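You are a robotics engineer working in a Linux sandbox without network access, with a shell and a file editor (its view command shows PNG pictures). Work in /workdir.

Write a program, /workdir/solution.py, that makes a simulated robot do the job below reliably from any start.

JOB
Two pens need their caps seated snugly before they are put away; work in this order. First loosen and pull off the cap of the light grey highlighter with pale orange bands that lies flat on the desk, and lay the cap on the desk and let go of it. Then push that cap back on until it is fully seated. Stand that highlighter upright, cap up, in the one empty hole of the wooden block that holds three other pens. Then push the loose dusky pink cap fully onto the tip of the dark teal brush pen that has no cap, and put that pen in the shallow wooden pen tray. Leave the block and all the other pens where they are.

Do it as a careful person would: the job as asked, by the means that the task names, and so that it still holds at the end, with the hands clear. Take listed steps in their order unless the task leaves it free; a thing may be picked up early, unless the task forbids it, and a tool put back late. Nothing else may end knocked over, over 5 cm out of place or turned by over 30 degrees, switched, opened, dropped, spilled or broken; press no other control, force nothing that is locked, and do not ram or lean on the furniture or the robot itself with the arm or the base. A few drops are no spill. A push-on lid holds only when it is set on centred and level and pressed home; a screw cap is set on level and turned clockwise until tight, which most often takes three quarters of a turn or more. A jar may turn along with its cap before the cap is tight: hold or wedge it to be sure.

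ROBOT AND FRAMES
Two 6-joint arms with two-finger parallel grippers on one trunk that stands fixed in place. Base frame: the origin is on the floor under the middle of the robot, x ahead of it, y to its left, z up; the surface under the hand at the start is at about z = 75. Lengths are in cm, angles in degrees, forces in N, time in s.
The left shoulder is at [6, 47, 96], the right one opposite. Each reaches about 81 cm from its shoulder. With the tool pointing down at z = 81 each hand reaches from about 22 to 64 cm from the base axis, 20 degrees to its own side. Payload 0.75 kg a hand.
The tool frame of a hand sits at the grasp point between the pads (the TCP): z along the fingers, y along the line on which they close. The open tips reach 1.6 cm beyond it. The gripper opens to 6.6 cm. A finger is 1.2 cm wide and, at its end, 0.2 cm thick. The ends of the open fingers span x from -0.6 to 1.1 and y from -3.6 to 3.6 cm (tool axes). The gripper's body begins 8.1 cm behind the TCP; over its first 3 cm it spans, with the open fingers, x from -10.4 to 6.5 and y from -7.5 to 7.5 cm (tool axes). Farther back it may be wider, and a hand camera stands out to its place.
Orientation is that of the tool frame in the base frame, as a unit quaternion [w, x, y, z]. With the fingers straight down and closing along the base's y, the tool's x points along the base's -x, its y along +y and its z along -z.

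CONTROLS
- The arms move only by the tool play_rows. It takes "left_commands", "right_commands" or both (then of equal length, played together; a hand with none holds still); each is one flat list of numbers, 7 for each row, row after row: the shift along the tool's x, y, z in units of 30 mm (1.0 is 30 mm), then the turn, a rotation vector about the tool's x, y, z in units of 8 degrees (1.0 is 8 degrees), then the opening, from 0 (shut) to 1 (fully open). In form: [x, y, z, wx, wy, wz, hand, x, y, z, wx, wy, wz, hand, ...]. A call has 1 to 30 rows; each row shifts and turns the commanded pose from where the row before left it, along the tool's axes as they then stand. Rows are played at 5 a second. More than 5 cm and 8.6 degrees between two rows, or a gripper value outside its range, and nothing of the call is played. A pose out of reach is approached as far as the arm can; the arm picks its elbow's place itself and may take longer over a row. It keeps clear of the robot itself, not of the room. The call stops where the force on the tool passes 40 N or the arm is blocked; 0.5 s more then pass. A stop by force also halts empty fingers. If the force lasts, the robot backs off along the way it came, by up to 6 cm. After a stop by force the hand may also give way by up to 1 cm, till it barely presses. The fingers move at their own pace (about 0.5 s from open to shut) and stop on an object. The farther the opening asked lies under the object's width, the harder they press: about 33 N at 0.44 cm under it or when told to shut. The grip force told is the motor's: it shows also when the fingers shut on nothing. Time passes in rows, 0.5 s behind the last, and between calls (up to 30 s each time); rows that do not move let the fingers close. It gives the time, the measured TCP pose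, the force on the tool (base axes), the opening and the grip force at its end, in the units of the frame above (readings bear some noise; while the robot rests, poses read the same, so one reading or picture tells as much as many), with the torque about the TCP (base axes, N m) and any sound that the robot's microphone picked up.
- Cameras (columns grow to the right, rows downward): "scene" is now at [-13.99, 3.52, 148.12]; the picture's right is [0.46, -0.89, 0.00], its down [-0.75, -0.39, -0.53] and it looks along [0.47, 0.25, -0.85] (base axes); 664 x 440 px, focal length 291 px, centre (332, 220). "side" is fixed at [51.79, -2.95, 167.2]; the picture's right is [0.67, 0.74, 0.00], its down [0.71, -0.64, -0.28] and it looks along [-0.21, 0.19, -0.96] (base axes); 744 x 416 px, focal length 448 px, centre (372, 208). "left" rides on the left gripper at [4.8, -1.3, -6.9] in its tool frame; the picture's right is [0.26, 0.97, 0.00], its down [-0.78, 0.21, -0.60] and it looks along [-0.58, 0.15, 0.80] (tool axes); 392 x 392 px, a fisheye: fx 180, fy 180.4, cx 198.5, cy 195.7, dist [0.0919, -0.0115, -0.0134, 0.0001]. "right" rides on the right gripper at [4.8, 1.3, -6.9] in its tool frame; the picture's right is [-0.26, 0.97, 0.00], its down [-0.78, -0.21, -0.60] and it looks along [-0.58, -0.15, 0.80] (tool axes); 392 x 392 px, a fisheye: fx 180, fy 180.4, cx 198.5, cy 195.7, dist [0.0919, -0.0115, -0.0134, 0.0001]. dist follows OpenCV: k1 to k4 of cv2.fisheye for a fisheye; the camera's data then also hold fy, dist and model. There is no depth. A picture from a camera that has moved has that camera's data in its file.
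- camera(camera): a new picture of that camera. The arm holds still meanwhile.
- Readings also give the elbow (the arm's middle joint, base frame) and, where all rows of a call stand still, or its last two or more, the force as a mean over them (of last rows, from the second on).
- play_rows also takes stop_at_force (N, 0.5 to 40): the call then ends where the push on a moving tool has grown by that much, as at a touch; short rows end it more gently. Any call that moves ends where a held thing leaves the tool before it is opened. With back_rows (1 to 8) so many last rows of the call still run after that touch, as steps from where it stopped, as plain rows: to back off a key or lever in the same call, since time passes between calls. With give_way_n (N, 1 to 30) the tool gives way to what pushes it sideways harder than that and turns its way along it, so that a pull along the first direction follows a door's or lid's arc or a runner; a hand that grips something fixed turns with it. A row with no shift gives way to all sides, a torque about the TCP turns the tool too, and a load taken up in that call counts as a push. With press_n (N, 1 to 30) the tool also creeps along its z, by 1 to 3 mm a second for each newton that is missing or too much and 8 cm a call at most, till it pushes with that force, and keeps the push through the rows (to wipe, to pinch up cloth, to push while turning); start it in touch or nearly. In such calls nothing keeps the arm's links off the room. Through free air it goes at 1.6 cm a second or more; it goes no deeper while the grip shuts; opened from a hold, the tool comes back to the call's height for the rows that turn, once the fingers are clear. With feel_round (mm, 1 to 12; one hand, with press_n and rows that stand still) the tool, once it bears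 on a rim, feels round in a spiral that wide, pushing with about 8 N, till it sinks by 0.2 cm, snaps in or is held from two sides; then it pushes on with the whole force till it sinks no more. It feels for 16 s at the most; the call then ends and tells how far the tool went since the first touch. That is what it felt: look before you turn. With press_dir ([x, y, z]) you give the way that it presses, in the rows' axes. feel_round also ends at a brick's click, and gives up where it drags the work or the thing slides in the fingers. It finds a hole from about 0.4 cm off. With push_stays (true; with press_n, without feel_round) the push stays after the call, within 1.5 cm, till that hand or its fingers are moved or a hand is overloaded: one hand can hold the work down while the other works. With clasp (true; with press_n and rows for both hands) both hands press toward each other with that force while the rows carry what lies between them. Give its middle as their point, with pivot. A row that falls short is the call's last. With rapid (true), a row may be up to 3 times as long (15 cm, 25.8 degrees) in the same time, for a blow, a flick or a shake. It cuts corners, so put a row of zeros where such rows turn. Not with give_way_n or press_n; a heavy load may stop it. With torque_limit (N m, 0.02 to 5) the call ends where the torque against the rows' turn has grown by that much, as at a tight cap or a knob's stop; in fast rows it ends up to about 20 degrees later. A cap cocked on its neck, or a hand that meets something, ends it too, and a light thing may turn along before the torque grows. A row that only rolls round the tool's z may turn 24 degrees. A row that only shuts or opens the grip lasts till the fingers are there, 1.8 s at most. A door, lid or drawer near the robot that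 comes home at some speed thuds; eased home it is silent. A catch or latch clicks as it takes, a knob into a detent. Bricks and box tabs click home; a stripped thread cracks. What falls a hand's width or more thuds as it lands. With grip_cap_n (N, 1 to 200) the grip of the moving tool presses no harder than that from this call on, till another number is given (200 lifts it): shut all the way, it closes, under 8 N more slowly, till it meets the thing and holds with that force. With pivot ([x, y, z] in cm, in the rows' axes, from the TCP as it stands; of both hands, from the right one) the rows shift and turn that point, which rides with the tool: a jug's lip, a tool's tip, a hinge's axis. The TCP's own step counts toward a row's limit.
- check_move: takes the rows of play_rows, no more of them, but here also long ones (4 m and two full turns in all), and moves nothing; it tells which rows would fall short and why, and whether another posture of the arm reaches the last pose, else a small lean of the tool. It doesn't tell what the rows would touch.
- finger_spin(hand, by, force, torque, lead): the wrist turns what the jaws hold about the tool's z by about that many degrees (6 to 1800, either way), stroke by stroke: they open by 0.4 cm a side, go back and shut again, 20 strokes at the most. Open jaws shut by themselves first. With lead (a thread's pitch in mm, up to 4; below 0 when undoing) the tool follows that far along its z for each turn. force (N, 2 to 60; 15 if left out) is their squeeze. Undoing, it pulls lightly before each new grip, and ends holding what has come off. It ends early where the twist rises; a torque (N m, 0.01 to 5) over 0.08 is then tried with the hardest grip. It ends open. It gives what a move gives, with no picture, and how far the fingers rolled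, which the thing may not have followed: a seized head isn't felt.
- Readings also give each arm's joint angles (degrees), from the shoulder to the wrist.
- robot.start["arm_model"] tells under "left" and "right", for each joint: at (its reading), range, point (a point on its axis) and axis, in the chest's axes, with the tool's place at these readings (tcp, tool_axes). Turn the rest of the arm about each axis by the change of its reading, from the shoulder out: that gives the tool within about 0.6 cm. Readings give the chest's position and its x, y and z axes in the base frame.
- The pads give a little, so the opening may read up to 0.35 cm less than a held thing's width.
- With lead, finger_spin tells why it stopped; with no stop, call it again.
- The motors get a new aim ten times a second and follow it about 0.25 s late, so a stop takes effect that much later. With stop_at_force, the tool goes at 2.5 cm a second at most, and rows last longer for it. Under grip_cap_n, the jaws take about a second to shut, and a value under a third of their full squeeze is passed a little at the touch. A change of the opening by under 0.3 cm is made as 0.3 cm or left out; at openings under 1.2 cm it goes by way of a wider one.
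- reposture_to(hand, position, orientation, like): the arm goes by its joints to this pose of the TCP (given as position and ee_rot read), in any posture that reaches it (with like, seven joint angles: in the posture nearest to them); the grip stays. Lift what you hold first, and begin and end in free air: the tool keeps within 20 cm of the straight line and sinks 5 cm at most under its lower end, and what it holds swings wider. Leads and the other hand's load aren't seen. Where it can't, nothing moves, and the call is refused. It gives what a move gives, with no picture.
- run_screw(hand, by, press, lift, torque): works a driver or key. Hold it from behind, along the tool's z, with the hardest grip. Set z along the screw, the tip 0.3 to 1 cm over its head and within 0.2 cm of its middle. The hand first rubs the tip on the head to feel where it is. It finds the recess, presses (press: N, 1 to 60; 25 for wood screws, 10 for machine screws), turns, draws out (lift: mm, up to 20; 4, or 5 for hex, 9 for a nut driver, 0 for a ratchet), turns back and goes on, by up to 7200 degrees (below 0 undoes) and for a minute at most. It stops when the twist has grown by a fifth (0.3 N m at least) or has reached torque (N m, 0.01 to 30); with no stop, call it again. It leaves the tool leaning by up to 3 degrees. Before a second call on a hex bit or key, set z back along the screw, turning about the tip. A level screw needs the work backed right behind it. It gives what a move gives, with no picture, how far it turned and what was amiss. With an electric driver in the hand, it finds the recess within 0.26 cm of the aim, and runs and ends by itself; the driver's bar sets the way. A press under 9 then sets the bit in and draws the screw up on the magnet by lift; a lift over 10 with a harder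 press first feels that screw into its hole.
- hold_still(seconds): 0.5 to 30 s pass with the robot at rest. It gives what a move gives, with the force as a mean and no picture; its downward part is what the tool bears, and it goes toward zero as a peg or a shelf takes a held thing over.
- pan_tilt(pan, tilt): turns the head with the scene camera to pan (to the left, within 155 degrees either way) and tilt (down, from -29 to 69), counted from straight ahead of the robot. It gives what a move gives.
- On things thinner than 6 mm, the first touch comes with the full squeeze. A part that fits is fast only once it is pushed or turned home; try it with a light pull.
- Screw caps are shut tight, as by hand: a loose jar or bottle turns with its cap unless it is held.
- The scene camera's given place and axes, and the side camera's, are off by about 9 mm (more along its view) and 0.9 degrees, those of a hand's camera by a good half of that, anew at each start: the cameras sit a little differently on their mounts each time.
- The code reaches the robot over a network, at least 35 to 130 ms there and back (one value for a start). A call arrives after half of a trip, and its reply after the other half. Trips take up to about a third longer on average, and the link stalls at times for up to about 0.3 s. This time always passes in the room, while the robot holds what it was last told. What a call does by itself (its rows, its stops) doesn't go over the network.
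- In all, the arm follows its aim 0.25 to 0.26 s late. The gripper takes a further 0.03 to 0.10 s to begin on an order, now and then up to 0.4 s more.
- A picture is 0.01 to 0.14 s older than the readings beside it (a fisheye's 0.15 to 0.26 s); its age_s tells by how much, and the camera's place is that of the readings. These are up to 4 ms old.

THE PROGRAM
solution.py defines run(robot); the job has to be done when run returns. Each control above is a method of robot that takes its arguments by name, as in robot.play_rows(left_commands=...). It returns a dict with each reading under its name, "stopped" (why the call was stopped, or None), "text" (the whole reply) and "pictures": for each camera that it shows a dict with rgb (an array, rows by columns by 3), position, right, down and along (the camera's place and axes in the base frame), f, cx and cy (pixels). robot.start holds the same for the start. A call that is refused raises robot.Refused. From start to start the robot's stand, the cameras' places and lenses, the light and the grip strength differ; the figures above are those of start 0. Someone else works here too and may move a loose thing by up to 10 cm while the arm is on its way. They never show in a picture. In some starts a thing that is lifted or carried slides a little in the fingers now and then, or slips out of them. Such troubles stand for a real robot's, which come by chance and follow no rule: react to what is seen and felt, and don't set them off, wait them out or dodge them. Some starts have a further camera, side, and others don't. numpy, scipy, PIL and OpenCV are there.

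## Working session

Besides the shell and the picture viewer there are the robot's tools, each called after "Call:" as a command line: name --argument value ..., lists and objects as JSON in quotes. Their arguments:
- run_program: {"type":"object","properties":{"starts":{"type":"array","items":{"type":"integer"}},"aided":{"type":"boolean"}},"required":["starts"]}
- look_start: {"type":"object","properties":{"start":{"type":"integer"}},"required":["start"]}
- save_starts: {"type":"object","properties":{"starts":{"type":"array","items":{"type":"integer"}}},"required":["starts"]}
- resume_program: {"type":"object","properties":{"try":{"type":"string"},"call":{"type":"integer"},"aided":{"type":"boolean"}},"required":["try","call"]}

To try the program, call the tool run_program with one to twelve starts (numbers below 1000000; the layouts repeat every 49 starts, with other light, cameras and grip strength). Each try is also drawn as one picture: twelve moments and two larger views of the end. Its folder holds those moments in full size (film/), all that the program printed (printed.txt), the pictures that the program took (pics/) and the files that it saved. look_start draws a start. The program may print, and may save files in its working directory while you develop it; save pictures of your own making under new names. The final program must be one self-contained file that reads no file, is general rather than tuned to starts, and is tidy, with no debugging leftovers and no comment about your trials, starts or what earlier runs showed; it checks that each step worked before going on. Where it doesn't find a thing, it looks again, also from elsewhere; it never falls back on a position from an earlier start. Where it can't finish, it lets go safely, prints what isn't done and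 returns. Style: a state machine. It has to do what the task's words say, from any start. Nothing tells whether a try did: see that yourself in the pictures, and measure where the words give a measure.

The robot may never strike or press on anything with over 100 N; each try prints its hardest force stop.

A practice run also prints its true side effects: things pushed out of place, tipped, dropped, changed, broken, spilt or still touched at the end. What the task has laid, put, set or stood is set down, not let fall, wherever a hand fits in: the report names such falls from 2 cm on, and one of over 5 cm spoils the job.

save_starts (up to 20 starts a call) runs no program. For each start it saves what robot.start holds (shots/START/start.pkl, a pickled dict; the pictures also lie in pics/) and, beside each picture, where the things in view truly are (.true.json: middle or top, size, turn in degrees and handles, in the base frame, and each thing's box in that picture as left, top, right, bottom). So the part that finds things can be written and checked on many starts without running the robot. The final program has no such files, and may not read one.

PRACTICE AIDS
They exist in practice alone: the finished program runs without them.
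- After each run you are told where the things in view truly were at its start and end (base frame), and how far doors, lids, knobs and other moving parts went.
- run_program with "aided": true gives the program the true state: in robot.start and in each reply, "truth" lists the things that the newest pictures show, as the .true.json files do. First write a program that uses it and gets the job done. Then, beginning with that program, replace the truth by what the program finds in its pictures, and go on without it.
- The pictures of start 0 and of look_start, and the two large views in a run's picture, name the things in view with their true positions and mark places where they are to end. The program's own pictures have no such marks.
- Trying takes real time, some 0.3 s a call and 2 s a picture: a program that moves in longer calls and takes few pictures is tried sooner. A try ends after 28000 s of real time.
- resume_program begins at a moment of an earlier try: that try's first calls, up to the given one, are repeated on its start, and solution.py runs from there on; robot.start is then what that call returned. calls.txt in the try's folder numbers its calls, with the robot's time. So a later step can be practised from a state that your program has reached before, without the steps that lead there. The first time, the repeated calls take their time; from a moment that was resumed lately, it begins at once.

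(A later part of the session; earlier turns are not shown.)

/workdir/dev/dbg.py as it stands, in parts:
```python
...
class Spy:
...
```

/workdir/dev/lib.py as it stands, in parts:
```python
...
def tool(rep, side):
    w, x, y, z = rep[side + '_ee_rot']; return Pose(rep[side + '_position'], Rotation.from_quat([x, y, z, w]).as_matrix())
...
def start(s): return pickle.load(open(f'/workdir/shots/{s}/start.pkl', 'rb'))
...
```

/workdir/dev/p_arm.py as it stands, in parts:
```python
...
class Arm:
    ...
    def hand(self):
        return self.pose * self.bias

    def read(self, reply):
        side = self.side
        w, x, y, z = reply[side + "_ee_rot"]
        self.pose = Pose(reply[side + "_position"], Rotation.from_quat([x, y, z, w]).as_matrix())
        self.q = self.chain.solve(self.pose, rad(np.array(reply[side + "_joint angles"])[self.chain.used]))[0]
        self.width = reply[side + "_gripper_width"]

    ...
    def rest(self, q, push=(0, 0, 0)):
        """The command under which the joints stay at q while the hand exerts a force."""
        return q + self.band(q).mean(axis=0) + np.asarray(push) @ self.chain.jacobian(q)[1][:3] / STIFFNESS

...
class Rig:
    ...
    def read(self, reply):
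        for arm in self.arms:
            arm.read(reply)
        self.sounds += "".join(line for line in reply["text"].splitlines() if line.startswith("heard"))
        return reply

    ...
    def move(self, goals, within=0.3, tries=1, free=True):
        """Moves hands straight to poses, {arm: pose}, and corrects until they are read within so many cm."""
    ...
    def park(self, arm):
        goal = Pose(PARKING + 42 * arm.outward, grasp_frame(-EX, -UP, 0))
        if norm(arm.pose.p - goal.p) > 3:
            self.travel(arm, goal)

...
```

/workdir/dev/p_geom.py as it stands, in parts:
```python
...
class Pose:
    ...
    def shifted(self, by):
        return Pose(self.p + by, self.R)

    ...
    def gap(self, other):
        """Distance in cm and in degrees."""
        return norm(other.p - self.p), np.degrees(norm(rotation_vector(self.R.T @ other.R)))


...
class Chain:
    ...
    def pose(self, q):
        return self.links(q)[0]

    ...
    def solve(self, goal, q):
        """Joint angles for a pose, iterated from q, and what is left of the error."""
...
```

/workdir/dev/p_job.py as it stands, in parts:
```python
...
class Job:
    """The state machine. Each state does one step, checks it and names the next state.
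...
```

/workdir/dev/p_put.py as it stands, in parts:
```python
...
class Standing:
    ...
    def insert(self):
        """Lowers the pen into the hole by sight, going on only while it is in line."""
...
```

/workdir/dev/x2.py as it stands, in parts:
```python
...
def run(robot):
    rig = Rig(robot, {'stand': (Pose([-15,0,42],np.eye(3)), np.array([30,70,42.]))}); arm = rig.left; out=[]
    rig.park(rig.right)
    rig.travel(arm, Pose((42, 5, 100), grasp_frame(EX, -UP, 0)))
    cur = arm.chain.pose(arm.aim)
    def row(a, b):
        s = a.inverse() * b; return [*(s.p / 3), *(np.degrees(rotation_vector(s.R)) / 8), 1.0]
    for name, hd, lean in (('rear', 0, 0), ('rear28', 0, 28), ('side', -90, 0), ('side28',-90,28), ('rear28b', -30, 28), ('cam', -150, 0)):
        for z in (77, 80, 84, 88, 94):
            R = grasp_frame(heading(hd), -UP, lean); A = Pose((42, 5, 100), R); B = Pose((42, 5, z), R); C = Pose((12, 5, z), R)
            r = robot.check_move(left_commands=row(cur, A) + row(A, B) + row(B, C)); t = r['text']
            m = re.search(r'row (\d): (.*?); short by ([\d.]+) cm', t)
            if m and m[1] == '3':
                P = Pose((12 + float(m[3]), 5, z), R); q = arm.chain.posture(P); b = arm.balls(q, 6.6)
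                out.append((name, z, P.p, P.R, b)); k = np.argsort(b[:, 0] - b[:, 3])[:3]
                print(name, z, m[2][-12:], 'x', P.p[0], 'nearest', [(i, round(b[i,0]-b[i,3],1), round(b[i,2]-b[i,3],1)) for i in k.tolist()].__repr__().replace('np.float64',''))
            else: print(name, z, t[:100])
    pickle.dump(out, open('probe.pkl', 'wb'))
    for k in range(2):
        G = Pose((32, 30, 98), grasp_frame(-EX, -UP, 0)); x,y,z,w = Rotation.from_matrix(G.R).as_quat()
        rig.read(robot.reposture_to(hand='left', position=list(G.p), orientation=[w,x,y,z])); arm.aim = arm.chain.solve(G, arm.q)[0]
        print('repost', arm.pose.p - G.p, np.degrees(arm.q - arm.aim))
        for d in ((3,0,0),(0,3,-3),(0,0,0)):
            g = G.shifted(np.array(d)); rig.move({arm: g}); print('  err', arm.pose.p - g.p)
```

```bash
cd /workdir/dev; cat p_find.py; cat dbg.py; cat build.sh sm.sh it.sh
```

```text
# ---------------------------------------------------------------- the things and where they are

# Where along a thing it may be pinched, which of its ends is on the camera's side, and how the hand may lean.
Grasp = namedtuple("Grasp", "places facing leans", defaults=[(28, 20, 10)])


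class Cap:
    """A loose thing. It lies at a pose on the desk, or has a hold in a hand."""

    def __init__(self, name, pieces, colour, grasp):
        self.name, self.pieces, self.colour, self.grasp = name, pieces, colour, grasp
        self.forms = {False: (Rod(pieces), Rod(pieces))}  # by "capped": the whole shape, and the part that tells it
        self.capped, self.in_doubt = False, False
        self.pose = self.hold = self.first_hold = None
        self.last_place, self.wrong_places = None, []

    @property
    def shape(self):
        return self.forms[self.capped][0]

    @property
    def middle(self):
        return self.pose.point(self.shape.centre)

    def balls(self, pose):
        along = np.linspace(self.shape.back, self.shape.front, 9)
        return np.c_[pose.point(np.outer(along, EX)), np.full(9, self.shape.radius)]

    def unlikely(self, place):
        """What speaks against the thing's lying at a place, in points of a score."""
        far = 0.0 if self.last_place is None else min(norm((place - self.last_place)[:2]), 30)
        return 0.004 * far + 0.2 * sum(norm(place - wrong) < 3.5 for wrong in self.wrong_places)


class Pen(Cap):
    def __init__(self, name, barrel, tip, cap, colour, grasp):
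        super().__init__(name, barrel, colour, grasp)
        self.cap, self.tip, self.tip_length = cap, tip, tip[-1][1]
        self.forms = {capped: (Rod(barrel + front), Rod([p for p in barrel if p[0] > -3] + front, behind=None))
                      for capped, front in ((False, tip), (True, cap.pieces))}

    def with_cap_at(self, gap):
        """What shows of the pen and of its cap while the cap's mouth is so far from the shoulder."""
        if gap > self.tip_length:
            return self.forms[False][0], self.cap.shape
        pieces = self.pieces + [piece for piece in self.tip if piece[1] < gap + 0.3]
        return Rod(pieces, before=None), Rod(self.cap.pieces, behind=WOOD if gap > self.tip[-1][0] else pieces[-1][4])

    def above_hole(self, depth):
        """What shows of the pen while its foot is so deep in a hole."""
        start = self.shape.back + max(depth, 0)
        pieces = [(max(p[0], start), *p[1:]) for p in self.shape.pieces if p[1] > start + 0.2]
        return Rod(pieces, behind=WOOD if depth < 0 else None)


class Holder:
    """The block or the tray."""

    def __init__(self, name):
        self.name, self.known = name, False
        self.pose = self.shape = None


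CELL = 1 / 3
DESK_CELLS = np.moveaxis(np.mgrid[18:70:CELL, -47:47:CELL], 0, -1)


class TopView:
    """The desk as from straight above, at some height over it, with colours as steps from that of the wood."""

    def __init__(self, view, above):
        self.places = np.dstack([DESK_CELLS, np.full(DESK_CELLS.shape[:2], DESK + above)])
        pixels = view.pixels(self.places)
        features, self.clear = view.sample(view.features, pixels), view.sample(view.clear, pixels) > 0.9
        seen = features[self.clear]
        usual = np.median(seen[seen[:, 1] <= np.median(seen[:, 1])], axis=0)
        wooden = self.clear & (np.linalg.norm(features - usual, axis=-1) < 0.3)
        share = ndimage.gaussian_filter(wooden * 1.0, 4 / CELL)[..., None]
        wood = ndimage.gaussian_filter(features * wooden[..., None], (4 / CELL, 4 / CELL, 0))
        self.steps = features - (wood + 0.02 * usual) / (share + 0.02)

    def streaks(self, colour):
        """The cells that show a narrow thing of a colour."""
        strength = self.steps @ unit(colour)
        ridge = ndimage.gaussian_filter(strength, 0.7) - ndimage.gaussian_filter(strength, 2.5)
        return self.clear & (likeness(self.steps, np.array(colour)) > 0.3) & (ridge > 0.1 * norm(colour))

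    def bare(self):
        return self.clear & (np.linalg.norm(ndimage.gaussian_filter(self.steps, (1, 1, 0)), axis=-1) < 0.22)


def search(view, shape, anchor, places, count):
    """The best level poses of a shape that put its anchor point near one of the places: (score, pose)."""
    if not len(places):
        return []
    places = places[::1 + len(places) // 1000]
    turns = np.array([rotation(UP * angle) for angle in rad(np.arange(0, 360, 6.0))])
    origins, turns = (places[:, None] - turns @ anchor).reshape(-1, 3), np.tile(turns, (len(places), 1, 1))
    scores, middles, found = view.score(shape, origins, turns), origins + turns @ shape.centre, []
    for _ in range(count):
        k = scores.argmax()
        found.append(view.climb(shape, Pose(origins[k], turns[k]), (0.8, 0.4, 0, 0, 0, 4), pull=0.003, seeds=200))
        scores[(np.linalg.norm(middles - middles[k], axis=1) < 3) & (turns[:, :, 0] @ turns[k, :, 0] > 0.9)] = -1
    return found


def best_of(matches):
    return max(matches, key=lambda match: match[0], default=(-np.inf, None))


def inside(points, pose, half):
    """Whether points lie over a rectangle."""
    return (np.abs(pose.local(points)[..., :2]) < half[:2]).all(-1)


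class Desk:
    """What is known about the desk."""

    def __init__(self):
        marker_cap = Cap("highlighter's cap", MARKER_CAP, SLATE, Grasp((2.1,), -1))
        brush_cap = Cap("pink cap", BRUSH_CAP, PINK, Grasp((2.8,), -1))
        self.marker = Pen("highlighter", MARKER_BARREL, MARKER_TIP, marker_cap, GREY, Grasp((-3.5, -4.2, -5.0), 1))
        self.brush = Pen("brush pen", BRUSH_BARREL, BRUSH_TIP, brush_cap, TEAL, Grasp((-2.2, -1.6, -3.2), 1))
        self.marker.capped = True
        self.block, self.tray = Holder("block"), Holder("tray")
        self.hole = None  # where along the block its empty hole is
        self.lane = None  # from where to where across the tray its floor is free
        self.bare = None  # the cells where nothing lies

    def things(self):
        return [self.marker, self.marker.cap, self.brush, self.brush.cap]

    def boxes(self, filled=False):
        """The obstacles, with the block's hole empty or filled: {name: (pose, half size)}."""
        if self.block.pose is None or self.tray.pose is None:
            return {"unseen": (level((50, 0, DESK), 0), np.array([28, 60, 16.0]))}
        block, pens = self.block.pose, HOLES if filled else HOLES[HOLES != self.hole]
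        return {"block": (block.shifted(-BLOCK_HALF[2] * UP), BLOCK_HALF),
                "pens": (slid(block, (pens[0] + pens[-1]) / 2).shifted(UP * PENS_ABOVE / 2),
                         np.array([(pens[-1] - pens[0]) / 2 + 0.7, 0.9, PENS_ABOVE / 2])),
                "tray": (self.tray.pose.shifted(-UP * TRAY_RIM / 2), np.r_[TRAY_HALF + 0.5, TRAY_RIM / 2])}

    def find_holders(self, view):
        """Looks for the block and the tray unless they are known, and tells whether both are."""
        if not self.block.known:
            self.find_block(view)
        if not self.tray.known:
            self.find_tray(view)
        return self.block.known and self.tray.known

    def find_block(self, view):
        top = TopView(view, 2 * BLOCK_HALF[2] + 4)
        places, matches = top.places[top.streaks(DARK)], []
        for _, pose in search(view, block_shape(HOLES[0]), np.array([HOLES[-1], 0, 4]), places, 5):
            matches += [(*view.climb(block_shape(hole), slid(pose, shift), (0.4, 0.5, 0, 0, 0, 6), 0.003, 200), hole)
                        for hole, shift in product(HOLES, (0, -2.6))]
        for _, pose, _ in sorted(matches, key=lambda match: match[0])[-1:]:
            matches += [(*view.climb(block_shape(hole), pose, (1.5, 1.0, 0, 0, 0, 15), 0.001, 4000), hole)
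                        for hole in HOLES]
        score, *found = best_of(matches)
        if score > 0.5:
            self.block.pose, self.hole = found
            self.block.shape, self.block.known = block_shape(self.hole), True

    def find_tray(self, view):
        top = TopView(view, TRAY_RIM)
        pens = top.places.reshape(-1, 3)[ndimage.gaussian_filter(top.streaks(TEAL) * 1.0, 4 / CELL).argmax()]
        places = top.places[::2, ::2].reshape(-1, 3)
        places = places[np.linalg.norm(places - pens, axis=1) < 9]
        score, pose = best_of(search(view, TRAY_SHAPE, np.zeros(3), places, 8))
        if score < 0.42:
            return
        floor = pose.local(top.places[inside(top.places, pose, TRAY_HALF - [4, 1.5]) & ~top.bare()])[:, 1]
        counts, steps = np.histogram(floor, np.arange(-TRAY_HALF[1], TRAY_HALF[1] + 0.1, 0.5))
        taken = np.r_[-TRAY_HALF[1], steps[:-1][counts > 2 / CELL ** 2] + 0.25, TRAY_HALF[1]]
        widest = np.diff(taken).argmax()
        self.lane = taken[widest:widest + 2]
        self.tray.pose, self.tray.shape, self.tray.known = pose, TRAY_SHAPE, True

    def with_other_pens(self, places, margin):
        """Whether places are in the block or, within a margin, in the filled part of the tray."""
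        across_tray = self.tray.pose.local(places)[..., 1]
        in_lane = (across_tray > self.lane[0] + margin) & (across_tray < self.lane[1] - margin)
        return (inside(places, self.block.pose, BLOCK_HALF)
                | inside(places, self.tray.pose, TRAY_HALF + margin) & ~in_lane)

    def find(self, thing, view, near=None):
        """Looks for a thing, anywhere or only near a place, and notes where it most likely lies."""
        shape, margin = thing.shape, 0.6 if near is None else 3.0
        top = TopView(view, shape.radius)
        places = top.places[top.streaks(thing.colour)]
        places = places[~self.with_other_pens(places, margin)]
        if near is not None:
            places = places[np.linalg.norm(places - near, axis=1) < 14]
        _, pose = best_of((score - thing.unlikely(pose.point(shape.centre)), pose)
                          for score, pose in search(view, shape, shape.centre, places, 8)
                          if score > 0.33 and not self.with_other_pens(pose.point(shape.centre), margin))
        thing.pose = pose or thing.pose
        return pose is not None

    def mouth(self):
        return self.block.pose.point(self.hole * EX)

    def marker_at_hole(self):
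        """Whether the highlighter was last had over the hole."""
        return self.marker.last_place is not None and norm((self.marker.last_place - self.mouth())[:2]) < 3

    def clearance(self):
        """A function that tells how far points on the desk are from everything else."""
        places = np.dstack([DESK_CELLS, np.full(DESK_CELLS.shape[:2], DESK)])
        free = (self.bare & ~inside(places, self.tray.pose, TRAY_HALF + 0.5)
                & ~inside(places, self.block.pose, BLOCK_HALF + 3))
        for thing in self.things():
            for ball in thing.balls(thing.pose) if thing.pose else []:
                free &= np.linalg.norm(places - ball[:3], axis=-1) > 1.5
        distance = ndimage.distance_transform_edt(np.pad(free, 1))[1:-1, 1:-1] * CELL
        return lambda points: ndimage.map_coordinates(distance, (points[:, :2] - DESK_CELLS[0, 0]).T / CELL, order=1)


import pickle, time, traceback, functools, os
np.set_printoptions(precision=2, suppress=True, linewidth=200)
LOG = open('log.txt', 'w')
def say(*a):
    print(*a, file=LOG, flush=True)
class Spy:
    def __init__(s, robot):
        s.r = robot; s.start = robot.start; s.Refused = robot.Refused; s.log = []; s.n = 0; s.last = robot.start; s.truth = {}
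        s.upd(robot.start)
    def upd(s, rep):
        for t in rep.get('truth', []): s.truth[t['name']] = dict(t, call=s.n)
    def __getattr__(s, name):
        def call(**kw):
            rep = getattr(s.r, name)(**kw); s.n += 1
            if 'time' in rep: s.last = rep
            s.upd(rep)
            if rep.get('stopped') or 'heard' in rep.get('text', ''):
                say('  !!', s.n, name, rep.get('stopped'), [l for l in rep['text'].split('\n') if 'heard' in l])
            for l in rep.get('text', '').split('\n'):
                if 'out of reach' in l: say('  !! SHORT', s.n, l.replace('out of reach, approached as far as the arm can', '')[:230])
            return rep
        return call
SPY = None
TRUE = {'highlighter': 'apricot highlighter', "highlighter's cap": 'apricot highlighter cap', 'pink cap': 'rose pen cap', 'brush pen': 'rose brush pen'}
def tru(thing):
    t = SPY.truth.get(TRUE[thing.name])
    return '' if not t or t['call'] < SPY.n - 2 else f"true {t['centre']} y{t['yaw']} t{t['tilt']}"
def fp(p): return f"{p.p} hd {np.degrees(np.arctan2(p.R[1,0],p.R[0,0])):.1f} el {np.degrees(np.arcsin(np.clip(p.R[2,0],-1,1))):.1f}"
def fhold(h):
    c = h.local(PINCH); return f"hold at {c[0]:.2f} y {c[1]:.2f} deep {c[2]:.2f} lean {np.degrees(np.arcsin(abs(h.R[2,0]))):.1f} yaw {np.degrees(np.arcsin(h.R[1,0])):.1f}"
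def draw(view, sights, Z=2):
    im = cv2.resize(np.ascontiguousarray(view.rgb[..., ::-1].astype(np.uint8)), None, fx=Z, fy=Z, interpolation=cv2.INTER_CUBIC)
    for S in sights:
        if S.view is not view: continue
        px = S.outline(S.body.place())[1]
        for p, g in zip(px, np.sqrt(S.weights / S.shape.weight)):
            a = tuple(np.round(((p + .5) * Z - .5) * 16).clip(-1e5, 1e5).astype(int).tolist())
            cv2.circle(im, a, 18, (0, int(255 * min(1, 2 * g)), int(255 * min(1, 2 - 2 * g))), -1, cv2.LINE_AA, 4)
    return im
def dump(look, tag=''):
    os.makedirs('looks', exist_ok=True)
    for arm, v in look.views.items():
        im = draw(v, look.sights); cv2.putText(im, f'{SPY.n} {arm.side} {tag}', (4, 20), 0, .7, (255, 255, 255), 2)
        cv2.imwrite(f'look_{SPY.n:03d}_{arm.side[0]}.jpg', im, [1, 88])
def wrap(cls, name, after=None, before=None):
    f = getattr(cls, name)
    @functools.wraps(f)
    def g(self, *a, **k):
        if before: before(self, *a, **k)
        r = f(self, *a, **k)
        if after: after(self, r, *a, **k)
        return r
    setattr(cls, name, g)
def _keep(look, r):
    dump(look)
    say(f'   look {SPY.n}', [round(S.view.rate(S.shape, S.body.place()), 2) for S in look.sights])
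    for arm in look.hands:
        say(f'      {arm.side[0]} w {arm.width} bias', arm.bias.p, np.degrees(rotation_vector(arm.bias.R)), *((fhold(arm.load.hold), tru(arm.load)) if arm.load else ()))
wrap(Look, 'keep', _keep)
_see = Look.see
def see(self, arm, shape, body, slack, least=0.0, name=None):
    try: return _see(self, arm, shape, body, slack, least, name)
    except Trouble:
        S = Sight(self.views[arm], shape, body); sc = S.view.climb(shape, body.place(), slack)[0]; S.measure(body.place(), 2); self.sights.append(S); dump(self, 'FAIL'); say('   see failed', SPY.n, arm.side, name, round(sc, 2)); raise
Look.see = see
wrap(Rig, 'move', lambda s, r, goals, *a, **k: say(f'   move {SPY.n}', *(f"{arm.side[0]} err {arm.hand.point(PINCH) - g.point(PINCH)} {arm.hand.gap(g)[1]:.1f}deg at {arm.hand.point(PINCH)}" for arm, g in goals.items())))
wrap(Rig, 'travel', lambda s, r, arm, g: say(f'   travel {SPY.n} {arm.side[0]} to', g.point(PINCH), 'err', arm.hand.point(PINCH) - g.point(PINCH), 'margin', round(arm.chain.margin(arm.q)), np.degrees(arm.q).round()))
wrap(Hands, 'recognise', lambda s, r, arm, t: say('  recognised', t.name, t.capped, fp(slid(t.pose, t.shape.centre[0])), tru(t)))
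wrap(Hands, 'pinch', None, lambda s, t, pick: say('  pinch', t.name, pick.arm.side, round(pick.ease, 1), fhold(pick.hold), 'roll', pick.roll))
wrap(Hands, 'free_place', lambda s, r, *a, **k: say('  place', fp(r)))
wrap(Desk, 'find', lambda s, r, t, v, near=None: say('  find', t.name, r, r and fp(slid(t.pose, t.shape.centre[0])), r and round(v.rate(t.shape, t.pose), 2), tru(t)))
wrap(Desk, 'find_block', lambda s, r, v: say('  block', s.block.known and (fp(s.block.pose), s.hole, round(v.rate(s.block.shape, s.block.pose), 2))))
wrap(Desk, 'find_tray', lambda s, r, v: say('  tray', s.tray.known and (s.lane, fp(s.tray.pose), round(v.rate(s.tray.shape, s.tray.pose), 2))))
wrap(Capping, 'plan', lambda s, r: say('  meeting', fp(r[0]), 'ups', r[0].R[:, 2], r[1].R[:, 2]))
def _obs(s, r, *a, **k):
    T = [SPY.truth.get(TRUE[t.name]) for t in (s.pen, s.cap)]
    say('  MISFIT', np.array(r), 'true gap', T[0] and T[1] and round(norm(np.subtract(T[0]['centre'], T[1]['centre'])) + s.pen.forms[False][0].centre[0] - s.cap.shape.centre[0], 2))
wrap(Capping, 'observe', _obs)
wrap(Standing, 'plan', lambda s, r, *a, **k: say('  behind', s.behind))
def _hole(s, look, arms, slack):
    say('  HOLE', s.desk.mouth(), s.arm.load and np.array(s.misfit()), tru(s.pen))
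    if len(arms) == 1:
        home = s.pen_at(-HOLE_DEPTH); shows, pose = look.views[s.watcher].climb(s.pen.above_hole(HOLE_DEPTH), home, (0.3, 0.2, 0.2, 0, 2, 2))
        say('  stands', SPY.n, 'held' if s.arm.load else 'free', round(shows, 2), home.local(pose.p))
wrap(Standing, 'observe', _hole)
wrap(Laying, 'plan', lambda s, r: say('  lane', fp(r), np.array(s.leeway(r))))
wrap(Laying, 'lies_inside', lambda s, r: say('  inside', r, np.array(s.leeway(s.tray.inverse() * s.pen.pose)), tru(s.pen)))
REC = []
_play = Rig.play
def play(self, aims):
    before = {a: (a.q.copy(), a.aim.copy(), a.band(a.q)) for a in aims}
    try: _play(self, aims)
    finally:
        for a, p in aims.items(): REC.append(dict(n=SPY.n, side=a.side, q0=before[a][0], aim0=before[a][1], band=before[a][2], aims=np.array(p), q1=a.q.copy(), load=a.load and a.load.name, path=PATHS.get(a), t=SPY.last['time']))
        PATHS.clear()
Rig.play = play
PATHS = {}
wrap(Rig, 'follow', None, lambda s, paths, free=True: PATHS.update({a: (np.array(p), free) for a, p in paths.items()}))
def snapshot(job):
    robot = job.robot; job.robot = job.rig.robot = None
    try: pickle.dump(job.__dict__, open(f'state_{SPY.n:03d}.pkl', 'wb'))
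    except Exception as e: say('no snapshot', e)
    job.robot = job.rig.robot = robot
for _n in list(Job.STEPS) + ['prepare', 'survey', 'clear', 'examine', 'recover', 'give_up']:
    wrap(Job, _n, None, (lambda n: lambda s: say(f'== {n} call {SPY.n} t {SPY.last["time"]} cpu {time.process_time():.0f}'))(_n))
_init = Trouble.__init__
def _trouble(self, *a):
    _init(self, *a); say('  TROUBLE', SPY.n, *a)
Trouble.__init__ = _trouble
def run(robot):
    global SPY
    SPY = Spy(robot); job = Job(SPY); job.TRIES = int(DEV_TRIES)
    try: job.run()
    except Exception: say(traceback.format_exc()); print(traceback.format_exc()[-600:])
    pickle.dump(REC, open('rec.pkl', 'wb'))
    say('END', SPY.n, SPY.last['time'], job.todo)
#!/bin/bash
cd /workdir/dev
P="p_geom.py p_arm.py p_see.py p_shape.py p_find.py p_work.py p_cap.py p_put.py p_job.py"
if [ "$1" = final ]; then cat $P > ../solution.py; else (cat $P; echo "DEV_TRIES = ${1:-1}"; cat dbg.py $2) > ../solution.py; fi
python -m py_compile ../solution.py && wc -l ../solution.py
#!/bin/bash
cd /workdir/runs; for d in $(ls -d $1*); do echo "#### $d"; grep -E "^==|TROUBLE|stands|inside|!!|Trace|Error${2:+|$2}" $d/log.txt | cut -c1-170 | awk '/^==/{printf "%s@%s ", $2, $4; n=1; next} /heard: (pop|snap).\]/{printf "%s ", substr($NF,1,4); n=1; next} {if(n)print ""; n=0; print}'; echo; done
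cd /workdir/runs; for d in $1*; do echo "## $d"; awk '/^==/{if(s)print s; s=""} /meeting/{gsub(/[][]/," "); s=s sprintf("(%d,%d,%d) ",$2,$3,$6)} /snap/{s=s "SNAP "} /MISFIT/{gsub(/[][]/," "); s=s sprintf("%.1f/%.2f/%.0f%s ",$2,$3,$4,$5==1?"":"*")} /HOLE/{gsub(/[][]/," "); if($5!="None")s=s sprintf("h%.1f/%.2f/%.0f ",$5,$6,$7)}' $d/log.txt; done
```

```bash
cd /workdir/dev; ./it.sh 024 | cut -c1-900; grep -h "meeting" ../runs/024_start*/log.txt; sed -n '/== recap call 72/,/== clear/p' ../runs/024_start14/log.txt | cut -c1-200 | tail -40
```

```text
## 024_start14
(40,-14,90) 4.4/0.74/3* 
(40,-14,90) 4.8/2.02/6* 3.4/0.52/0 3.0/0.23/1 2.9/0.29/0 
(32,-20,70) 5.0/2.38/7* 3.6/0.36/1 3.0/0.08/1 1.9/0.30/3 2.5/0.29/1 2.9/0.06/1 2.2/0.31/1 2.6/0.13/1 2.9/0.19/2 2.6/0.45/1 3.1/0.02/1 2.1/0.22/1 2.7/0.27/1 3.1/0.05/0 1.9/0.12/1 1.9/0.26/1 1.9/0.24/0 2.5/0.30/1 3.0/0.07/0 2.0/0.05/1 1.9/0.24/1 2.2/0.28/1 2.5/0.37/0 3.1/0.08/0 2.1/0.01/1 1.9/0.26/0 2.1/0.16/1 2.3/0.05/0 1.1/0.05/1 0.3/0.05/1 SNAP 0.1/0.01/1 
h0.0/26.87/91 h3.3/3.62/2 h1.0/0.31/1 h0.9/0.08/0 h-1.1/0.08/1 h-3.1/0.13/0 h-5.2/0.12/1 
(36,-8,-110) 6.0/1.56/5* 4.4/0.29/2 4.5/0.02/1 3.0/0.16/6 3.0/0.15/1 3.1/0.02/0 1.7/0.05/2 0.5/0.09/0 SNAP -0.3/0.01/2 
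## 024_start23
(36,-14,90) 4.6/0.75/1* 
(36,-14,90) 5.8/1.21/2* 2.8/0.90/2 3.1/0.12/2 3.0/0.10/0 2.0/0.10/0 1.9/0.19/6 
(40,-14,90) 5.7/2.18/3* 3.3/0.24/1 3.3/0.65/1 3.0/0.22/1 3.0/0.21/0 3.1/0.11/0 1.9/0.12/1 2.2/0.21/3 2.5/0.11/3 2.9/0.15/1 2.4/0.25/2 3.0/0.12/1 3.0/0.10/1 2.0/0.03/1 1.9/0.20/2 1.9/0.18/0 2.4/0.12/1 1.2/0.04/0 0.2/0.05/2 SNAP 0.0/0.13/2 
h-1.9/12.16/87 h4.5/2.51/1 h0.7/0.75/1 h0.7/0.51/0 h0.7/0.34/1 h1.1/0.19/1 h0.9/0.11/1 h-0.0/0.39/1 h0.9/0.02/1 h-1.2/0.07/0 h-3.0/0.26/0 h-5.4/0.05/1 
(40,-8,-110) 7.5/3.43/1* 4.2/0.61/1 4.7/0.11/0 3.0/0.32/3 3.7/0.13/1 3.5/0.19/1 3.6/0.13/0 3.5/0.07/0 3.1/0.03/0 1.9/0.13/0 0.7/0.10/0 0.1/0.05/1 SNAP -0.6/0.00/1 
## 024_start24
(36,-14,90) 4.4/1.00/3* 
(36,-14,90) 5.1/1.86/2* 3.2/0.52/0 3.1/0.18/0 3.1/0.09/1 1.9/0.03/1 0.7/0.04/2 SNAP 0.0/0.02/2 
h-0.8/17.71/90 h3.1/3.90/2 h0.7/0.23/1 h0.8/0.06/0 h-1.6/0.09/2 h-4.0/0.11/1 h-5.3/0.08/0 
(40,-8,-90) 6.5/2.23/0* 4.6/0.33/7 4.7/0.28/2 4.6/0.06/0 2.9/0.09/1 1.7/0.11/1 0.5/0.07/0 SNAP -0.1/0.05/1 
## 024_start25
(36,-14,90) 4.5/0.95/1* 
(36,-14,90) 2.9/4.02/4* 3.4/0.95/3 3.1/0.25/0 3.1/0.16/0 3.1/0.03/0 2.1/0.15/1 2.2/0.04/1 0.9/0.03/0 0.2/0.01/1 SNAP 0.1/0.05/1 
h-0.6/15.47/90 h3.8/1.03/0 h0.8/0.16/3 h0.8/0.09/2 h-1.3/0.09/1 h-3.4/0.07/1 h-5.2/0.14/0 
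(40,-8,-110) 4.6/3.45/2* 4.5/0.38/4 4.5/0.04/1 3.0/0.15/0 3.0/0.12/0 3.1/0.08/0 2.0/0.10/0 0.7/0.03/1 0.2/0.03/0 SNAP 0.1/0.03/1 
## 024_start26
(36,-14,90) 
(40,-14,90) 4.6/0.97/3* 
(40,-14,90) 5.5/0.98/7* 3.4/0.69/2 3.1/0.36/2 3.0/0.10/2 2.2/0.26/1 2.2/0.45/2 3.3/0.77/2 3.1/0.22/1 3.1/0.07/0 2.1/0.16/0 2.2/0.13/1 2.0/0.29/2 2.3/0.32/2 3.0/0.44/1 3.0/0.15/1 3.0/0.32/1 3.1/0.31/1 3.1/0.30/0 3.0/0.08/1 2.1/0.09/1 0.7/0.04/0 0.2/0.01/1 0.2/0.05/1 SNAP 0.1/0.03/1 
h-0.6/10.41/90 h4.3/4.24/2 h0.7/0.05/1 h-1.2/0.05/1 h-3.1/0.09/1 h-5.1/0.05/1 
(40,-8,-110) 6.7/3.02/3* 5.0/0.27/8 4.7/0.16/1 4.5/0.13/0 4.5/0.03/0 3.0/0.02/1 1.7/0.05/1 0.5/0.08/0 SNAP -0.1/0.02/0 
## 024_start27
(40,-14,110) 4.5/0.60/1* 
(40,-14,110) 4.2/2.66/1* 3.5/1.35/3 3.1/0.16/1 3.0/0.04/0 1.9/0.20/0 2.1/0.13/1 2.2/0.07/1 2.0/0.15/2 1.4/0.17/1 2.8/0.20/1 2.4/0.16/0 2.7/0.51/1 3.2/0.29/0 3.2/0.15/1 2.8/0.37/1 3.2/0.30/0 2.9/0.05/0 2.2/0.09/1 0.8/0.09/0 0.2/0.08/1 SNAP 0.1/0.06/0 
h-0.6/13.89/90 h2.3/3.63/5 h0.8/0.36/1 h1.0/0.09/0 h-1.0/0.15/0 h-3.1/0.14/0 h-5.3/0.07/0 
(36,-14,-110) 6.8/1.23/2* 4.2/0.42/3 4.6/0.18/0 4.6/0.09/0 3.1/0.35/1 3.8/0.09/0 3.0/0.10/0 1.8/0.08/1 0.6/0.05/1 SNAP -0.1/0.03/1 
  meeting [ 40. -14.  84.] hd 90.0 el 0.0 ups [ 0.71 -0.    0.71] [-0.5   0.    0.87]
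  meeting [ 40. -14.  84.] hd 90.0 el 0.0 ups [ 0.71 -0.    0.71] [-0.5   0.    0.87]
  meeting [ 32. -20.  84.] hd 70.0 el 0.0 ups [ 0.66 -0.24  0.71] [-0.47  0.17  0.87]
  meeting [36. -8. 84.] hd -110.0 el 0.0 ups [-0.81  0.3   0.5 ] [ 0.47 -0.17  0.87]
  meeting [ 36. -14.  84.] hd 90.0 el 0.0 ups [ 0.5  -0.    0.87] [-0.71  0.    0.71]
  meeting [ 36. -14.  84.] hd 90.0 el 0.0 ups [ 0.5  -0.    0.87] [-0.71  0.    0.71]
  meeting [ 40. -14.  84.] hd 90.0 el 0.0 ups [ 0.71 -0.    0.71] [-0.5   0.    0.87]
  meeting [40. -8. 84.] hd -110.0 el 0.0 ups [-0.47  0.17  0.87] [ 0.66 -0.24  0.71]
  meeting [ 36. -14.  84.] hd 90.0 el 0.0 ups [ 0.5  -0.    0.87] [-0.71  0.    0.71]
  meeting [ 36. -14.  84.] hd 90.0 el 0.0 ups [ 0.5  -0.    0.87] [-0.71  0.    0.71]
  meeting [40. -8. 84.] hd -90.0 el 0.0 ups [-0.87 -0.    0.5 ] [0.5  0.   0.87]
  meeting [ 36. -14.  84.] hd 90.0 el 0.0 ups [ 0.5  -0.    0.87] [-0.71  0.    0.71]
  meeting [ 36. -14.  84.] hd 90.0 el 0.0 ups [ 0.5  -0.    0.87] [-0.71  0.    0.71]
  meeting [40. -8. 84.] hd -110.0 el 0.0 ups [-0.47  0.17  0.87] [ 0.66 -0.24  0.71]
  meeting [ 36. -14.  84.] hd 90.0 el 0.0 ups [ 0.5  -0.    0.87] [-0.71  0.    0.71]
  meeting [ 40. -14.  84.] hd 90.0 el 0.0 ups [ 0.71 -0.    0.71] [-0.5   0.    0.87]
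  meeting [ 40. -14.  84.] hd 90.0 el 0.0 ups [ 0.71 -0.    0.71] [-0.5   0.    0.87]
  meeting [40. -8. 84.] hd -110.0 el 0.0 ups [-0.47  0.17  0.87] [ 0.66 -0.24  0.71]
  meeting [ 40. -14.  84.] hd 110.0 el 0.0 ups [0.47 0.17 0.87] [-0.66 -0.24  0.71]
  meeting [ 40. -14.  84.] hd 110.0 el 0.0 ups [0.47 0.17 0.87] [-0.66 -0.24  0.71]
  meeting [ 36. -14.  84.] hd -110.0 el 0.0 ups [-0.81  0.3   0.5 ] [ 0.47 -0.17  0.87]
   travel 110 l to [ 32.06 -11.71  79.21] err [ 0.17 -0.05  2.18] margin 21 [ 61.  49.  64.  21.  40. 139.]
   move 111 l err [0.12 0.4  0.69] 0.7deg at [ 32.18 -11.31  81.26]
   move 112 l err [0.19 0.05 1.49] 1.2deg at [ 32.26 -11.66  81.62]
   move 113 l err [0.22 0.02 1.92] 1.3deg at [ 32.28 -11.69  81.59]
   move 114 l err [ 0.25 -0.02  1.82] 1.1deg at [ 32.31 -11.73  81.05]
   move 115 l err [ 0.35 -0.02  1.89] 1.5deg at [ 32.41 -11.73  80.66]
   move 116 l err [ 0.26 -0.07  1.84] 1.5deg at [ 32.33 -11.78  80.16]
   move 117 l err [0.26 0.01 2.07] 1.3deg at [ 32.32 -11.7   79.94]
   move 118 l err [ 0.3  -0.03  2.01] 1.5deg at [ 32.36 -11.74  79.43]
   move 119 l err [ 0.31 -0.07  1.81] 1.4deg at [ 32.37 -11.78  78.78]
   move 120 l err [ 0.33 -0.13  1.92] 1.6deg at [ 32.39 -11.84  78.44]
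   move 121 l err [ 0.35 -0.09  1.91] 1.4deg at [ 32.41 -11.8   77.98]
   move 122 l err [ 0.42 -0.09  1.92] 1.4deg at [ 32.48 -11.8   77.54]
   move 123 l err [ 0.42 -0.22  1.75] 1.4deg at [ 32.48 -11.93  76.93]
   move 124 l err [ 0.35 -0.23  1.81] 1.7deg at [ 32.41 -11.94  76.53]
   move 125 l err [ 0.19 -0.16  1.94] 1.3deg at [ 32.25 -11.87  76.21]
   move 126 l err [ 0.42 -0.3   2.17] 1.7deg at [ 32.48 -12.01  76.  ]
   move 127 l err [ 0.5  -0.49  2.48] 2.0deg at [ 32.56 -12.2   75.86]
   move 130 l err [ 0.42 -0.27  2.4 ] 2.0deg at [ 33.13 -12.51  81.3 ]
   move 132 l err [0.14 0.   2.17] 1.7deg at [ 33.28 -12.47  86.44]
   look 133 [0.88]
      l w 5.48 bias [-0.34  0.24  0.24] [-1.15 -0.06  0.49]
  recognised highlighter's cap False [ 32.89 -12.76  75.55] hd 91.5 el 0.0 true [33.3, -12.6, 75.5] y-178.0 t91
   travel 135 l to [29.65 42.   98.85] err [0.44 0.27 0.08] margin 48 [  9. -20. 122.   2.  78.   9.]
  place [ 41.   -14.18  75.55] hd 90.0 el 0.0
   travel 136 r to [ 41.   -17.81  79.17] err [ 0.09 -0.04 -0.12] margin 23 [ 30.  29. 107.  36.  38.  92.]
   move 137 r err [-0.12  0.13  0.03] 0.4deg at [ 40.88 -17.69  78.29]
   move 138 r err [-0.07  0.19 -0.1 ] 0.3deg at [ 40.93 -17.62  77.71]
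   move 139 r err [-0.13  0.28 -0.22] 0.3deg at [ 40.88 -17.53  77.14]
   move 140 r err [-0.17  0.16 -0.13] 0.3deg at [ 40.84 -17.65  76.78]
   move 141 r err [-0.18  0.08 -0.15] 0.3deg at [ 40.82 -17.73  76.31]
   move 142 r err [-0.08  0.2  -0.01] 0.4deg at [ 40.93 -17.61  76.  ]
   move 143 r err [0.05 0.32 0.4 ] 0.7deg at [ 41.05 -17.5   75.96]
   move 146 r err [-0.1   0.18  0.03] 0.2deg at [ 40.92 -17.17  78.74]
   move 148 r err [-0.24  0.12  0.1 ] 0.4deg at [ 40.67 -17.07  81.82]
   look 149 [0.89]
      r w 5.46 bias [-0.17  0.02 -0.16] [-0.22 -0.41  0.31]
  recognised highlighter False [ 41.02 -17.32  75.55] hd 90.6 el 0.0 true [40.6, -17.3, 75.6] y7.0 t90
   travel 150 r to [ 29.65 -42.    98.85] err [0.32 0.2  0.02] margin 48 [ 12. -20. 122.   1.  78.  11.]
== clear call 150 t 316.3 cpu 20
```

```bash
cd /workdir/dev; sed -n '/== recap call 72/,/travel 110/p' ../runs/024_start14/log.txt | cut -c1-220 | tail -42; grep -n -E "^ *(105|106|107|108|109) " ../runs/024_start14/calls.txt | cut -c1-300
```

```text
  pinch highlighter's cap left 19.5 hold at 2.10 y 0.00 deep -0.00 lean 28.0 yaw 0.0 roll 0
   move 76 l err [ 0.09  0.17 -0.05] 0.3deg at [32.71 -8.99 79.  ]
   look 77 [0.88]
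      l w 4.49 bias [-0.05  0.1   0.13] [-0.13  0.17 -0.12]
   move 79 l err [ 0.03  0.02 -0.05] 0.0deg at [32.65 -9.14 76.8 ]
   look 80 [0.86]
      l w 2.79 bias [0.01 0.14 0.14] [-0.08  0.18 -0.26]
   move 81 l err [ 0.01 -0.1   0.08] 0.3deg at [32.64 -9.24 76.63]
   move 82 l err [ 0.12 -0.09  0.22] 0.2deg at [32.75 -9.23 75.67]
   move 85 l err [-0.04 -0.05 -0.01] 0.3deg at [32.77 -9.15 80.14]
   look 86 [0.64]
      l w 1.2 bias [0.01 0.14 0.14] [-0.08  0.18 -0.26] hold at 2.08 y -0.07 deep 0.11 lean 28.2 yaw -0.3 true [32.8, -9.2, 80.1] y180.0 t91
  meeting [ 40. -14.  84.] hd 90.0 el 0.0 ups [ 0.71 -0.    0.71] [-0.5   0.    0.87]
   travel 87 r to [ 40.08 -17.64  84.07] err [ 0.02 -0.13  0.36] margin 25 [ 23.  45.  75.  40.  92. 113.]
   travel 88 l to [38.51 -7.57 86.73] err [ 0.24 -0.07  0.07] margin 12 [ 62.  38.  78. -22.  27. 161.]
   look 90 [0.69, 0.68, 0.61]
      r w 0.99 bias [-0.26 -0.41  0.18] [ 1.25 -2.49 -2.39] hold at -3.64 y 0.00 deep 0.08 lean 25.6 yaw -0.0 true [39.8, -18.4, 84.3] y3.0 t92
      l w 1.2 bias [-0.33 -0.36  0.18] [-0.66  0.86  1.94] hold at 2.09 y -0.06 deep 0.15 lean 28.5 yaw -0.2 true [39.0, -7.8, 86.7] y-178.0 t91
  MISFIT [4.76 2.02 5.89 0.  ] true gap 5.27
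   move 93 l err [ 0.08  0.03 -0.03] 0.4deg at [39.03 -9.13 84.62]
   look 95 [0.7, 0.65, 0.63, 0.26]
      r w 0.99 bias [-0.44 -0.19  0.21] [ 1.13 -2.86 -2.07] hold at -3.64 y 0.00 deep 0.09 lean 25.2 yaw 0.1 true [39.9, -18.3, 84.3] y3.0 t92
      l w 1.2 bias [-0.36 -0.42 -0.1 ] [-0.62  1.02  2.07] hold at 2.09 y -0.06 deep 0.12 lean 28.3 yaw -0.3 true [38.9, -9.5, 84.6] y-171.0 t92
  MISFIT [3.38 0.52 0.42 1.  ] true gap 3.24
   move 98 l err [ 0.1  -0.06  0.17] 0.1deg at [39.2  -9.36 84.52]
   look 100 [0.7, 0.67, 0.61, 0.39]
      r w 0.99 bias [-0.48 -0.15  0.23] [ 1.1  -3.01 -2.24] hold at -3.64 y -0.00 deep 0.12 lean 24.8 yaw 0.2 true [39.8, -18.3, 84.3] y3.0 t92
      l w 1.18 bias [-0.37 -0.43 -0.16] [-0.77  1.23  2.15] hold at 2.09 y -0.06 deep 0.15 lean 29.6 yaw -0.3 true [39.1, -9.9, 84.3] y-170.0 t92
  MISFIT [3.04 0.23 0.91 1.  ] true gap 2.8
   move 103 l err [ 0.1  -0.11  0.22] 0.4deg at [39.19 -9.45 84.56]
   look 105 [0.69, 0.69, 0.61, 0.36]
      r w 0.99 bias [-0.48 -0.15  0.23] [ 0.91 -3.16 -2.34] hold at -3.64 y -0.00 deep 0.12 lean 24.6 yaw 0.2 true [39.8, -18.4, 84.3] y3.0 t92
      l w 1.18 bias [-0.37 -0.43 -0.15] [-1.02  1.19  2.18] hold at 2.09 y -0.06 deep 0.16 lean 29.8 yaw -0.4 true [39.1, -10.0, 84.2] y-170.0 t93
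  MISFIT [2.94 0.29 0.21 1.  ] true gap 2.8
  !! SHORT 106 left hand : row 4 (row 4: joint 6 at its end (1 is at the shoulder); short by 0.6 cm and 1.0 degrees)
  TROUBLE 106 the left arm fell short
== recover call 106 t 204.7 cpu 19
  !! SHORT 108 left hand : row 7 (row 7: joint 6 at its end (1 is at the shoulder); short by 0.9 cm and 1.0 degrees)
  TROUBLE 108 the left arm fell short
== recover call 108 t 207.8 cpu 19
  place [ 32.   -13.8   75.55] hd 90.0 el 0.0
   travel 110 l to [ 32.06 -11.71  79.21] err [ 0.17 -0.05  2.18] margin 21 [ 61.  49.  64.  21.  40. 139.]
105:105 202.8 s camera
106:106 204.7 s play_rows
107:107 205.8 s hold_still
108:108 207.8 s play_rows
109:109 208.9 s hold_still
```

```bash
cd /workdir/dev; ls ../runs/024_start14 | head -30; grep -h "SHORT" ../runs/0*/log.txt | cut -c1-250 | tail -30
```

```text
calls.txt
film
film.png
log.txt
look_010_r.jpg
look_014_r.jpg
look_017_r.jpg
look_024_r.jpg
look_032_l.jpg
look_032_r.jpg
look_037_l.jpg
look_037_r.jpg
look_042_l.jpg
look_042_r.jpg
look_045_l.jpg
look_045_r.jpg
look_057_l.jpg
look_057_r.jpg
look_072_l.jpg
look_074_l.jpg
look_077_l.jpg
look_080_l.jpg
look_086_l.jpg
look_090_l.jpg
look_090_r.jpg
look_095_l.jpg
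look_095_r.jpg
look_100_l.jpg
look_100_r.jpg
look_105_l.jpg
  !! SHORT 226 right hand : row 8 (row 8: the arm would meet the robot's body; short by 0.5 cm and 0.0 degrees)
  !! SHORT 227 right hand : row 1 (row 1: the arm would meet the robot's body; short by 1.1 cm and 1.0 degrees)
  !! SHORT 229 right hand : row 1 (row 1: the arm would meet the robot's body; short by 1.5 cm and 1.0 degrees)
  !! SHORT 230 right hand : row 1 (row 1: the arm would meet the robot's body; short by 2.2 cm and 2.0 degrees)
  !! SHORT 231 right hand : row 1 (row 1: the arm would meet the robot's body; short by 2.8 cm and 3.0 degrees)
  !! SHORT 278 right hand : row 1 (row 1: the arm would meet the robot's body; short by 0.7 cm and 1.0 degrees)
  !! SHORT 279 right hand : row 1 (row 1: the arm would meet the robot's body; short by 1.8 cm and 1.0 degrees)
  !! SHORT 281 right hand : row 1 (row 1: the arm would meet the robot's body; short by 2.5 cm and 2.0 degrees)
  !! SHORT 282 right hand : row 1 (row 1: the arm would meet the robot's body; short by 1.7 cm and 2.0 degrees)
  !! SHORT 325 right hand : row 9 (row 9: the arm would meet the robot's body; short by 0.6 cm and 1.0 degrees)
  !! SHORT 370 right hand : row 9 (row 9: the arm would meet the robot's body; short by 0.4 cm and 0.0 degrees)
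  !! SHORT 374 right hand : row 1 (row 1: the arm would meet the robot's body; short by 0.3 cm and 0.0 degrees)
  !! SHORT 375 right hand : row 1 (row 1: the arm would meet the robot's body; short by 2.8 cm and 3.0 degrees)
  !! SHORT 377 right hand : row 1 (row 1: the arm would meet the robot's body; short by 1.7 cm and 2.0 degrees)
  !! SHORT 231 right hand : row 1 (row 1: the arm would meet the robot's body; short by 1.2 cm and 1.0 degrees)
  !! SHORT 232 right hand : row 1 (row 1: the arm would meet the robot's body; short by 0.8 cm and 1.0 degrees)
  !! SHORT 106 left hand : row 4 (row 4: joint 6 at its end (1 is at the shoulder); short by 0.6 cm and 1.0 degrees)
  !! SHORT 108 left hand : row 7 (row 7: joint 6 at its end (1 is at the shoulder); short by 0.9 cm and 1.0 degrees)
  !! SHORT 296 left hand : row 13 (row 13: joint 6 at its end (1 is at the shoulder); short by 1.7 cm and 1.0 degrees)
  !! SHORT 35 left hand : row 7 (row 7: joint 6 at its end (1 is at the shoulder); short by 0.4 cm and 1.0 degrees)
```

```bash
cd /workdir/dev; cat t13.py; ls ../shots | head -3; python - <<'E'
import pickle,glob
s=pickle.load(open(sorted(glob.glob('../shots/*/start.pkl'))[0],'rb'))
for side in ('left','right'): print(s['arm_model'][side]['range'], s['arm_model'][side]['axis'])
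E
grep -h -A3 "out of reach" ../runs/0*/printed.txt | cut -c1-400 | head -20
```

```text
from lib import *
class R: pass
def setup(run):
    r=R(); r.start=start(0); r.Refused=Exception; job=Job(r); desk=job.desk
    f=sorted(x for x in glob.glob(f'/workdir/runs/{run}/pics/*_scene.png') if '/000_' not in x)[0]
    p=filepic(f[:-4]); v=View(p,Body(camera_pose(p))); desk.bare=TopView(v,0).bare(); desk.find_holders(v); job.rig.boxes=desk.boxes(True)
    return job,v
if __name__=='__main__':
  for run in ('022_start12','022_start8','022_start10'):
    job,v=setup(run); desk=job.desk; print(run, desk.block.pose.p)
    for pen,arm in ((desk.brush,job.left),(desk.marker,job.right)):
        for l1,l2 in product((7,18,28),(8,17,27)):
            pen.hold=hold_for(pen.grasp.places[0],1,l1); pen.cap.hold=hold_for(pen.cap.grasp.places[0],-1,l2)
            c=Capping(job.hands,pen,arm); t=time.time()
            try: a,b=c.plan()
            except Trouble as e: print(pen.name,l1,l2,e); continue
            t=time.time()-t; cl=desk.clearance(); fr=upright(a,UP)
            out=[[ (round(s[0]),round(s[1],1),s[2]) for s in c.stances(ar,fr,cl) if s[3].gap(ps)[1]<1] for ar,ps in ((c.pen_arm,a),(c.cap_arm,b))]
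            print(f'  {pen.name:12}',l1,l2,a.p,round(np.degrees(np.arctan2(a.R[1,0],a.R[0,0]))),*[f'{x[0][0]} {x[0][1]} {x[0][2]} |' for x in out],round(t,1))
0
1
10
[[-175.0, 175.0], [-104.0, 70.0], [0.0, 0.0], [2.0, 178.0], [-175.0, 175.0], [-105.0, 126.0], [-175.0, 175.0]] [[0.0, 0.0, -1.0], [0.624, 0.7814, 0.0], [0.0, 0.0, 0.0], [0.624, 0.7814, 0.0], [-0.7808, 0.6235, -0.0398], [0.624, 0.7814, 0.0007], [0.0073, -0.0068, 1.0]]
[[-175.0, 175.0], [-104.0, 70.0], [0.0, 0.0], [2.0, 178.0], [-175.0, 175.0], [-105.0, 126.0], [-175.0, 175.0]] [[0.0, 0.0, 1.0], [-0.8341, 0.5516, 0.0], [0.0, 0.0, 0.0], [-0.8341, 0.5516, 0.0], [0.5477, 0.8282, 0.1187], [-0.8342, 0.5515, 0.0008], [-0.0092, -0.0124, -0.9999]]
stand: the hole is out of reach
Not done: stand the highlighter in the block; push the pink cap onto the brush pen; put the brush pen in the tray
--
stand: the hole is out of reach
Not done: stand the highlighter in the block; push the pink cap onto the brush pen; put the brush pen in the tray
--
stand: the hole is out of reach
Not done: stand the highlighter in the block; push the pink cap onto the brush pen; put the brush pen in the tray
--
stand: the hole is out of reach
Not done: stand the highlighter in the block; push the pink cap onto the brush pen; put the brush pen in the tray
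--
stand: the hole is out of reach
Not done: stand the highlighter in the block; push the pink cap onto the brush pen; put the brush pen in the tray
--
stand: the highlighter is out of reach
stand: the highlighter does not lie where it was seen
Not done: stand the highlighter in the block; see that the highlighter still stands
--
stand: the highlighter is out of reach
```

```bash
cd /workdir/dev; cat > x3.py <<'E'

def run(robot):
    global SPY
    SPY = Spy(robot); job = Job(SPY); rig = job.rig; arm = rig.left
    rig.park(arm)
    def show(tag, rep):
        rig.read(rep)
        print('##', tag, 'q', np.degrees(arm.q).round(1), 'p', arm.pose.p, 'stopped', rep['stopped'])
        print('\n'.join(l[:420] for l in rep['text'].split('\n') if not l.startswith(('left_', 'right_', 'chest', 'head', 'time'))))
    show('still', robot.hold_still(seconds=0.5))
    print('aim', np.degrees(arm.aim).round(1), arm.chain.pose(arm.aim).p)
    sign = 1 if arm.chain.axes[5] @ arm.chain.tool.R[:, 2] > 0 else -1
    n = int((175 - np.degrees(arm.aim[5])) / 8)
    show('to limit', robot.play_rows(left_commands=[0, 0, 0, 0, 0, sign, 1] * n))
    show('beyond 4 rows with shift, back 2', robot.play_rows(left_commands=[0, 0, -0.2, 0, 0, sign, 1] * 4 + [0, 0, -0.2, 0, 0, -sign, 1] * 2))
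    show('zero', robot.play_rows(left_commands=[0, 0, 0, 0, 0, 0, 1] * 3))
    show('back 5', robot.play_rows(left_commands=[0, 0, 0, 0, 0, -sign, 1] * 5))
    goal = arm.chain.pose(arm.rest(arm.q)); x, y, z, w = Rotation.from_matrix(goal.R).as_quat()
    print('reposture goal', goal.p, np.degrees(arm.rest(arm.q)).round(1))
    show('reposture', robot.reposture_to(hand='left', position=goal.p.tolist(), orientation=[w, x, y, z], like=np.insert(np.degrees(arm.q), 2, 0).tolist()))
    show('zero', robot.play_rows(left_commands=[0, 0, 0, 0, 0, 0, 1] * 3))
    arm.aim = arm.chain.solve(goal, arm.q)[0]
    for d in ([2, 0, 0], [0, 0, 2], [-2, 0, -2]):
        g = arm.hand.shifted(np.array(d, float)); rig.move({arm: g}, free=False); print('err', arm.hand.p - g.p, arm.hand.gap(g)[1])
    rows = [0, 0, 0, 0, 0, sign, 1] * 8
    print(robot.check_move(left_commands=rows)['text'][:900])
E
./build.sh 4 x3.py
```

```text
1987 ../solution.py
```

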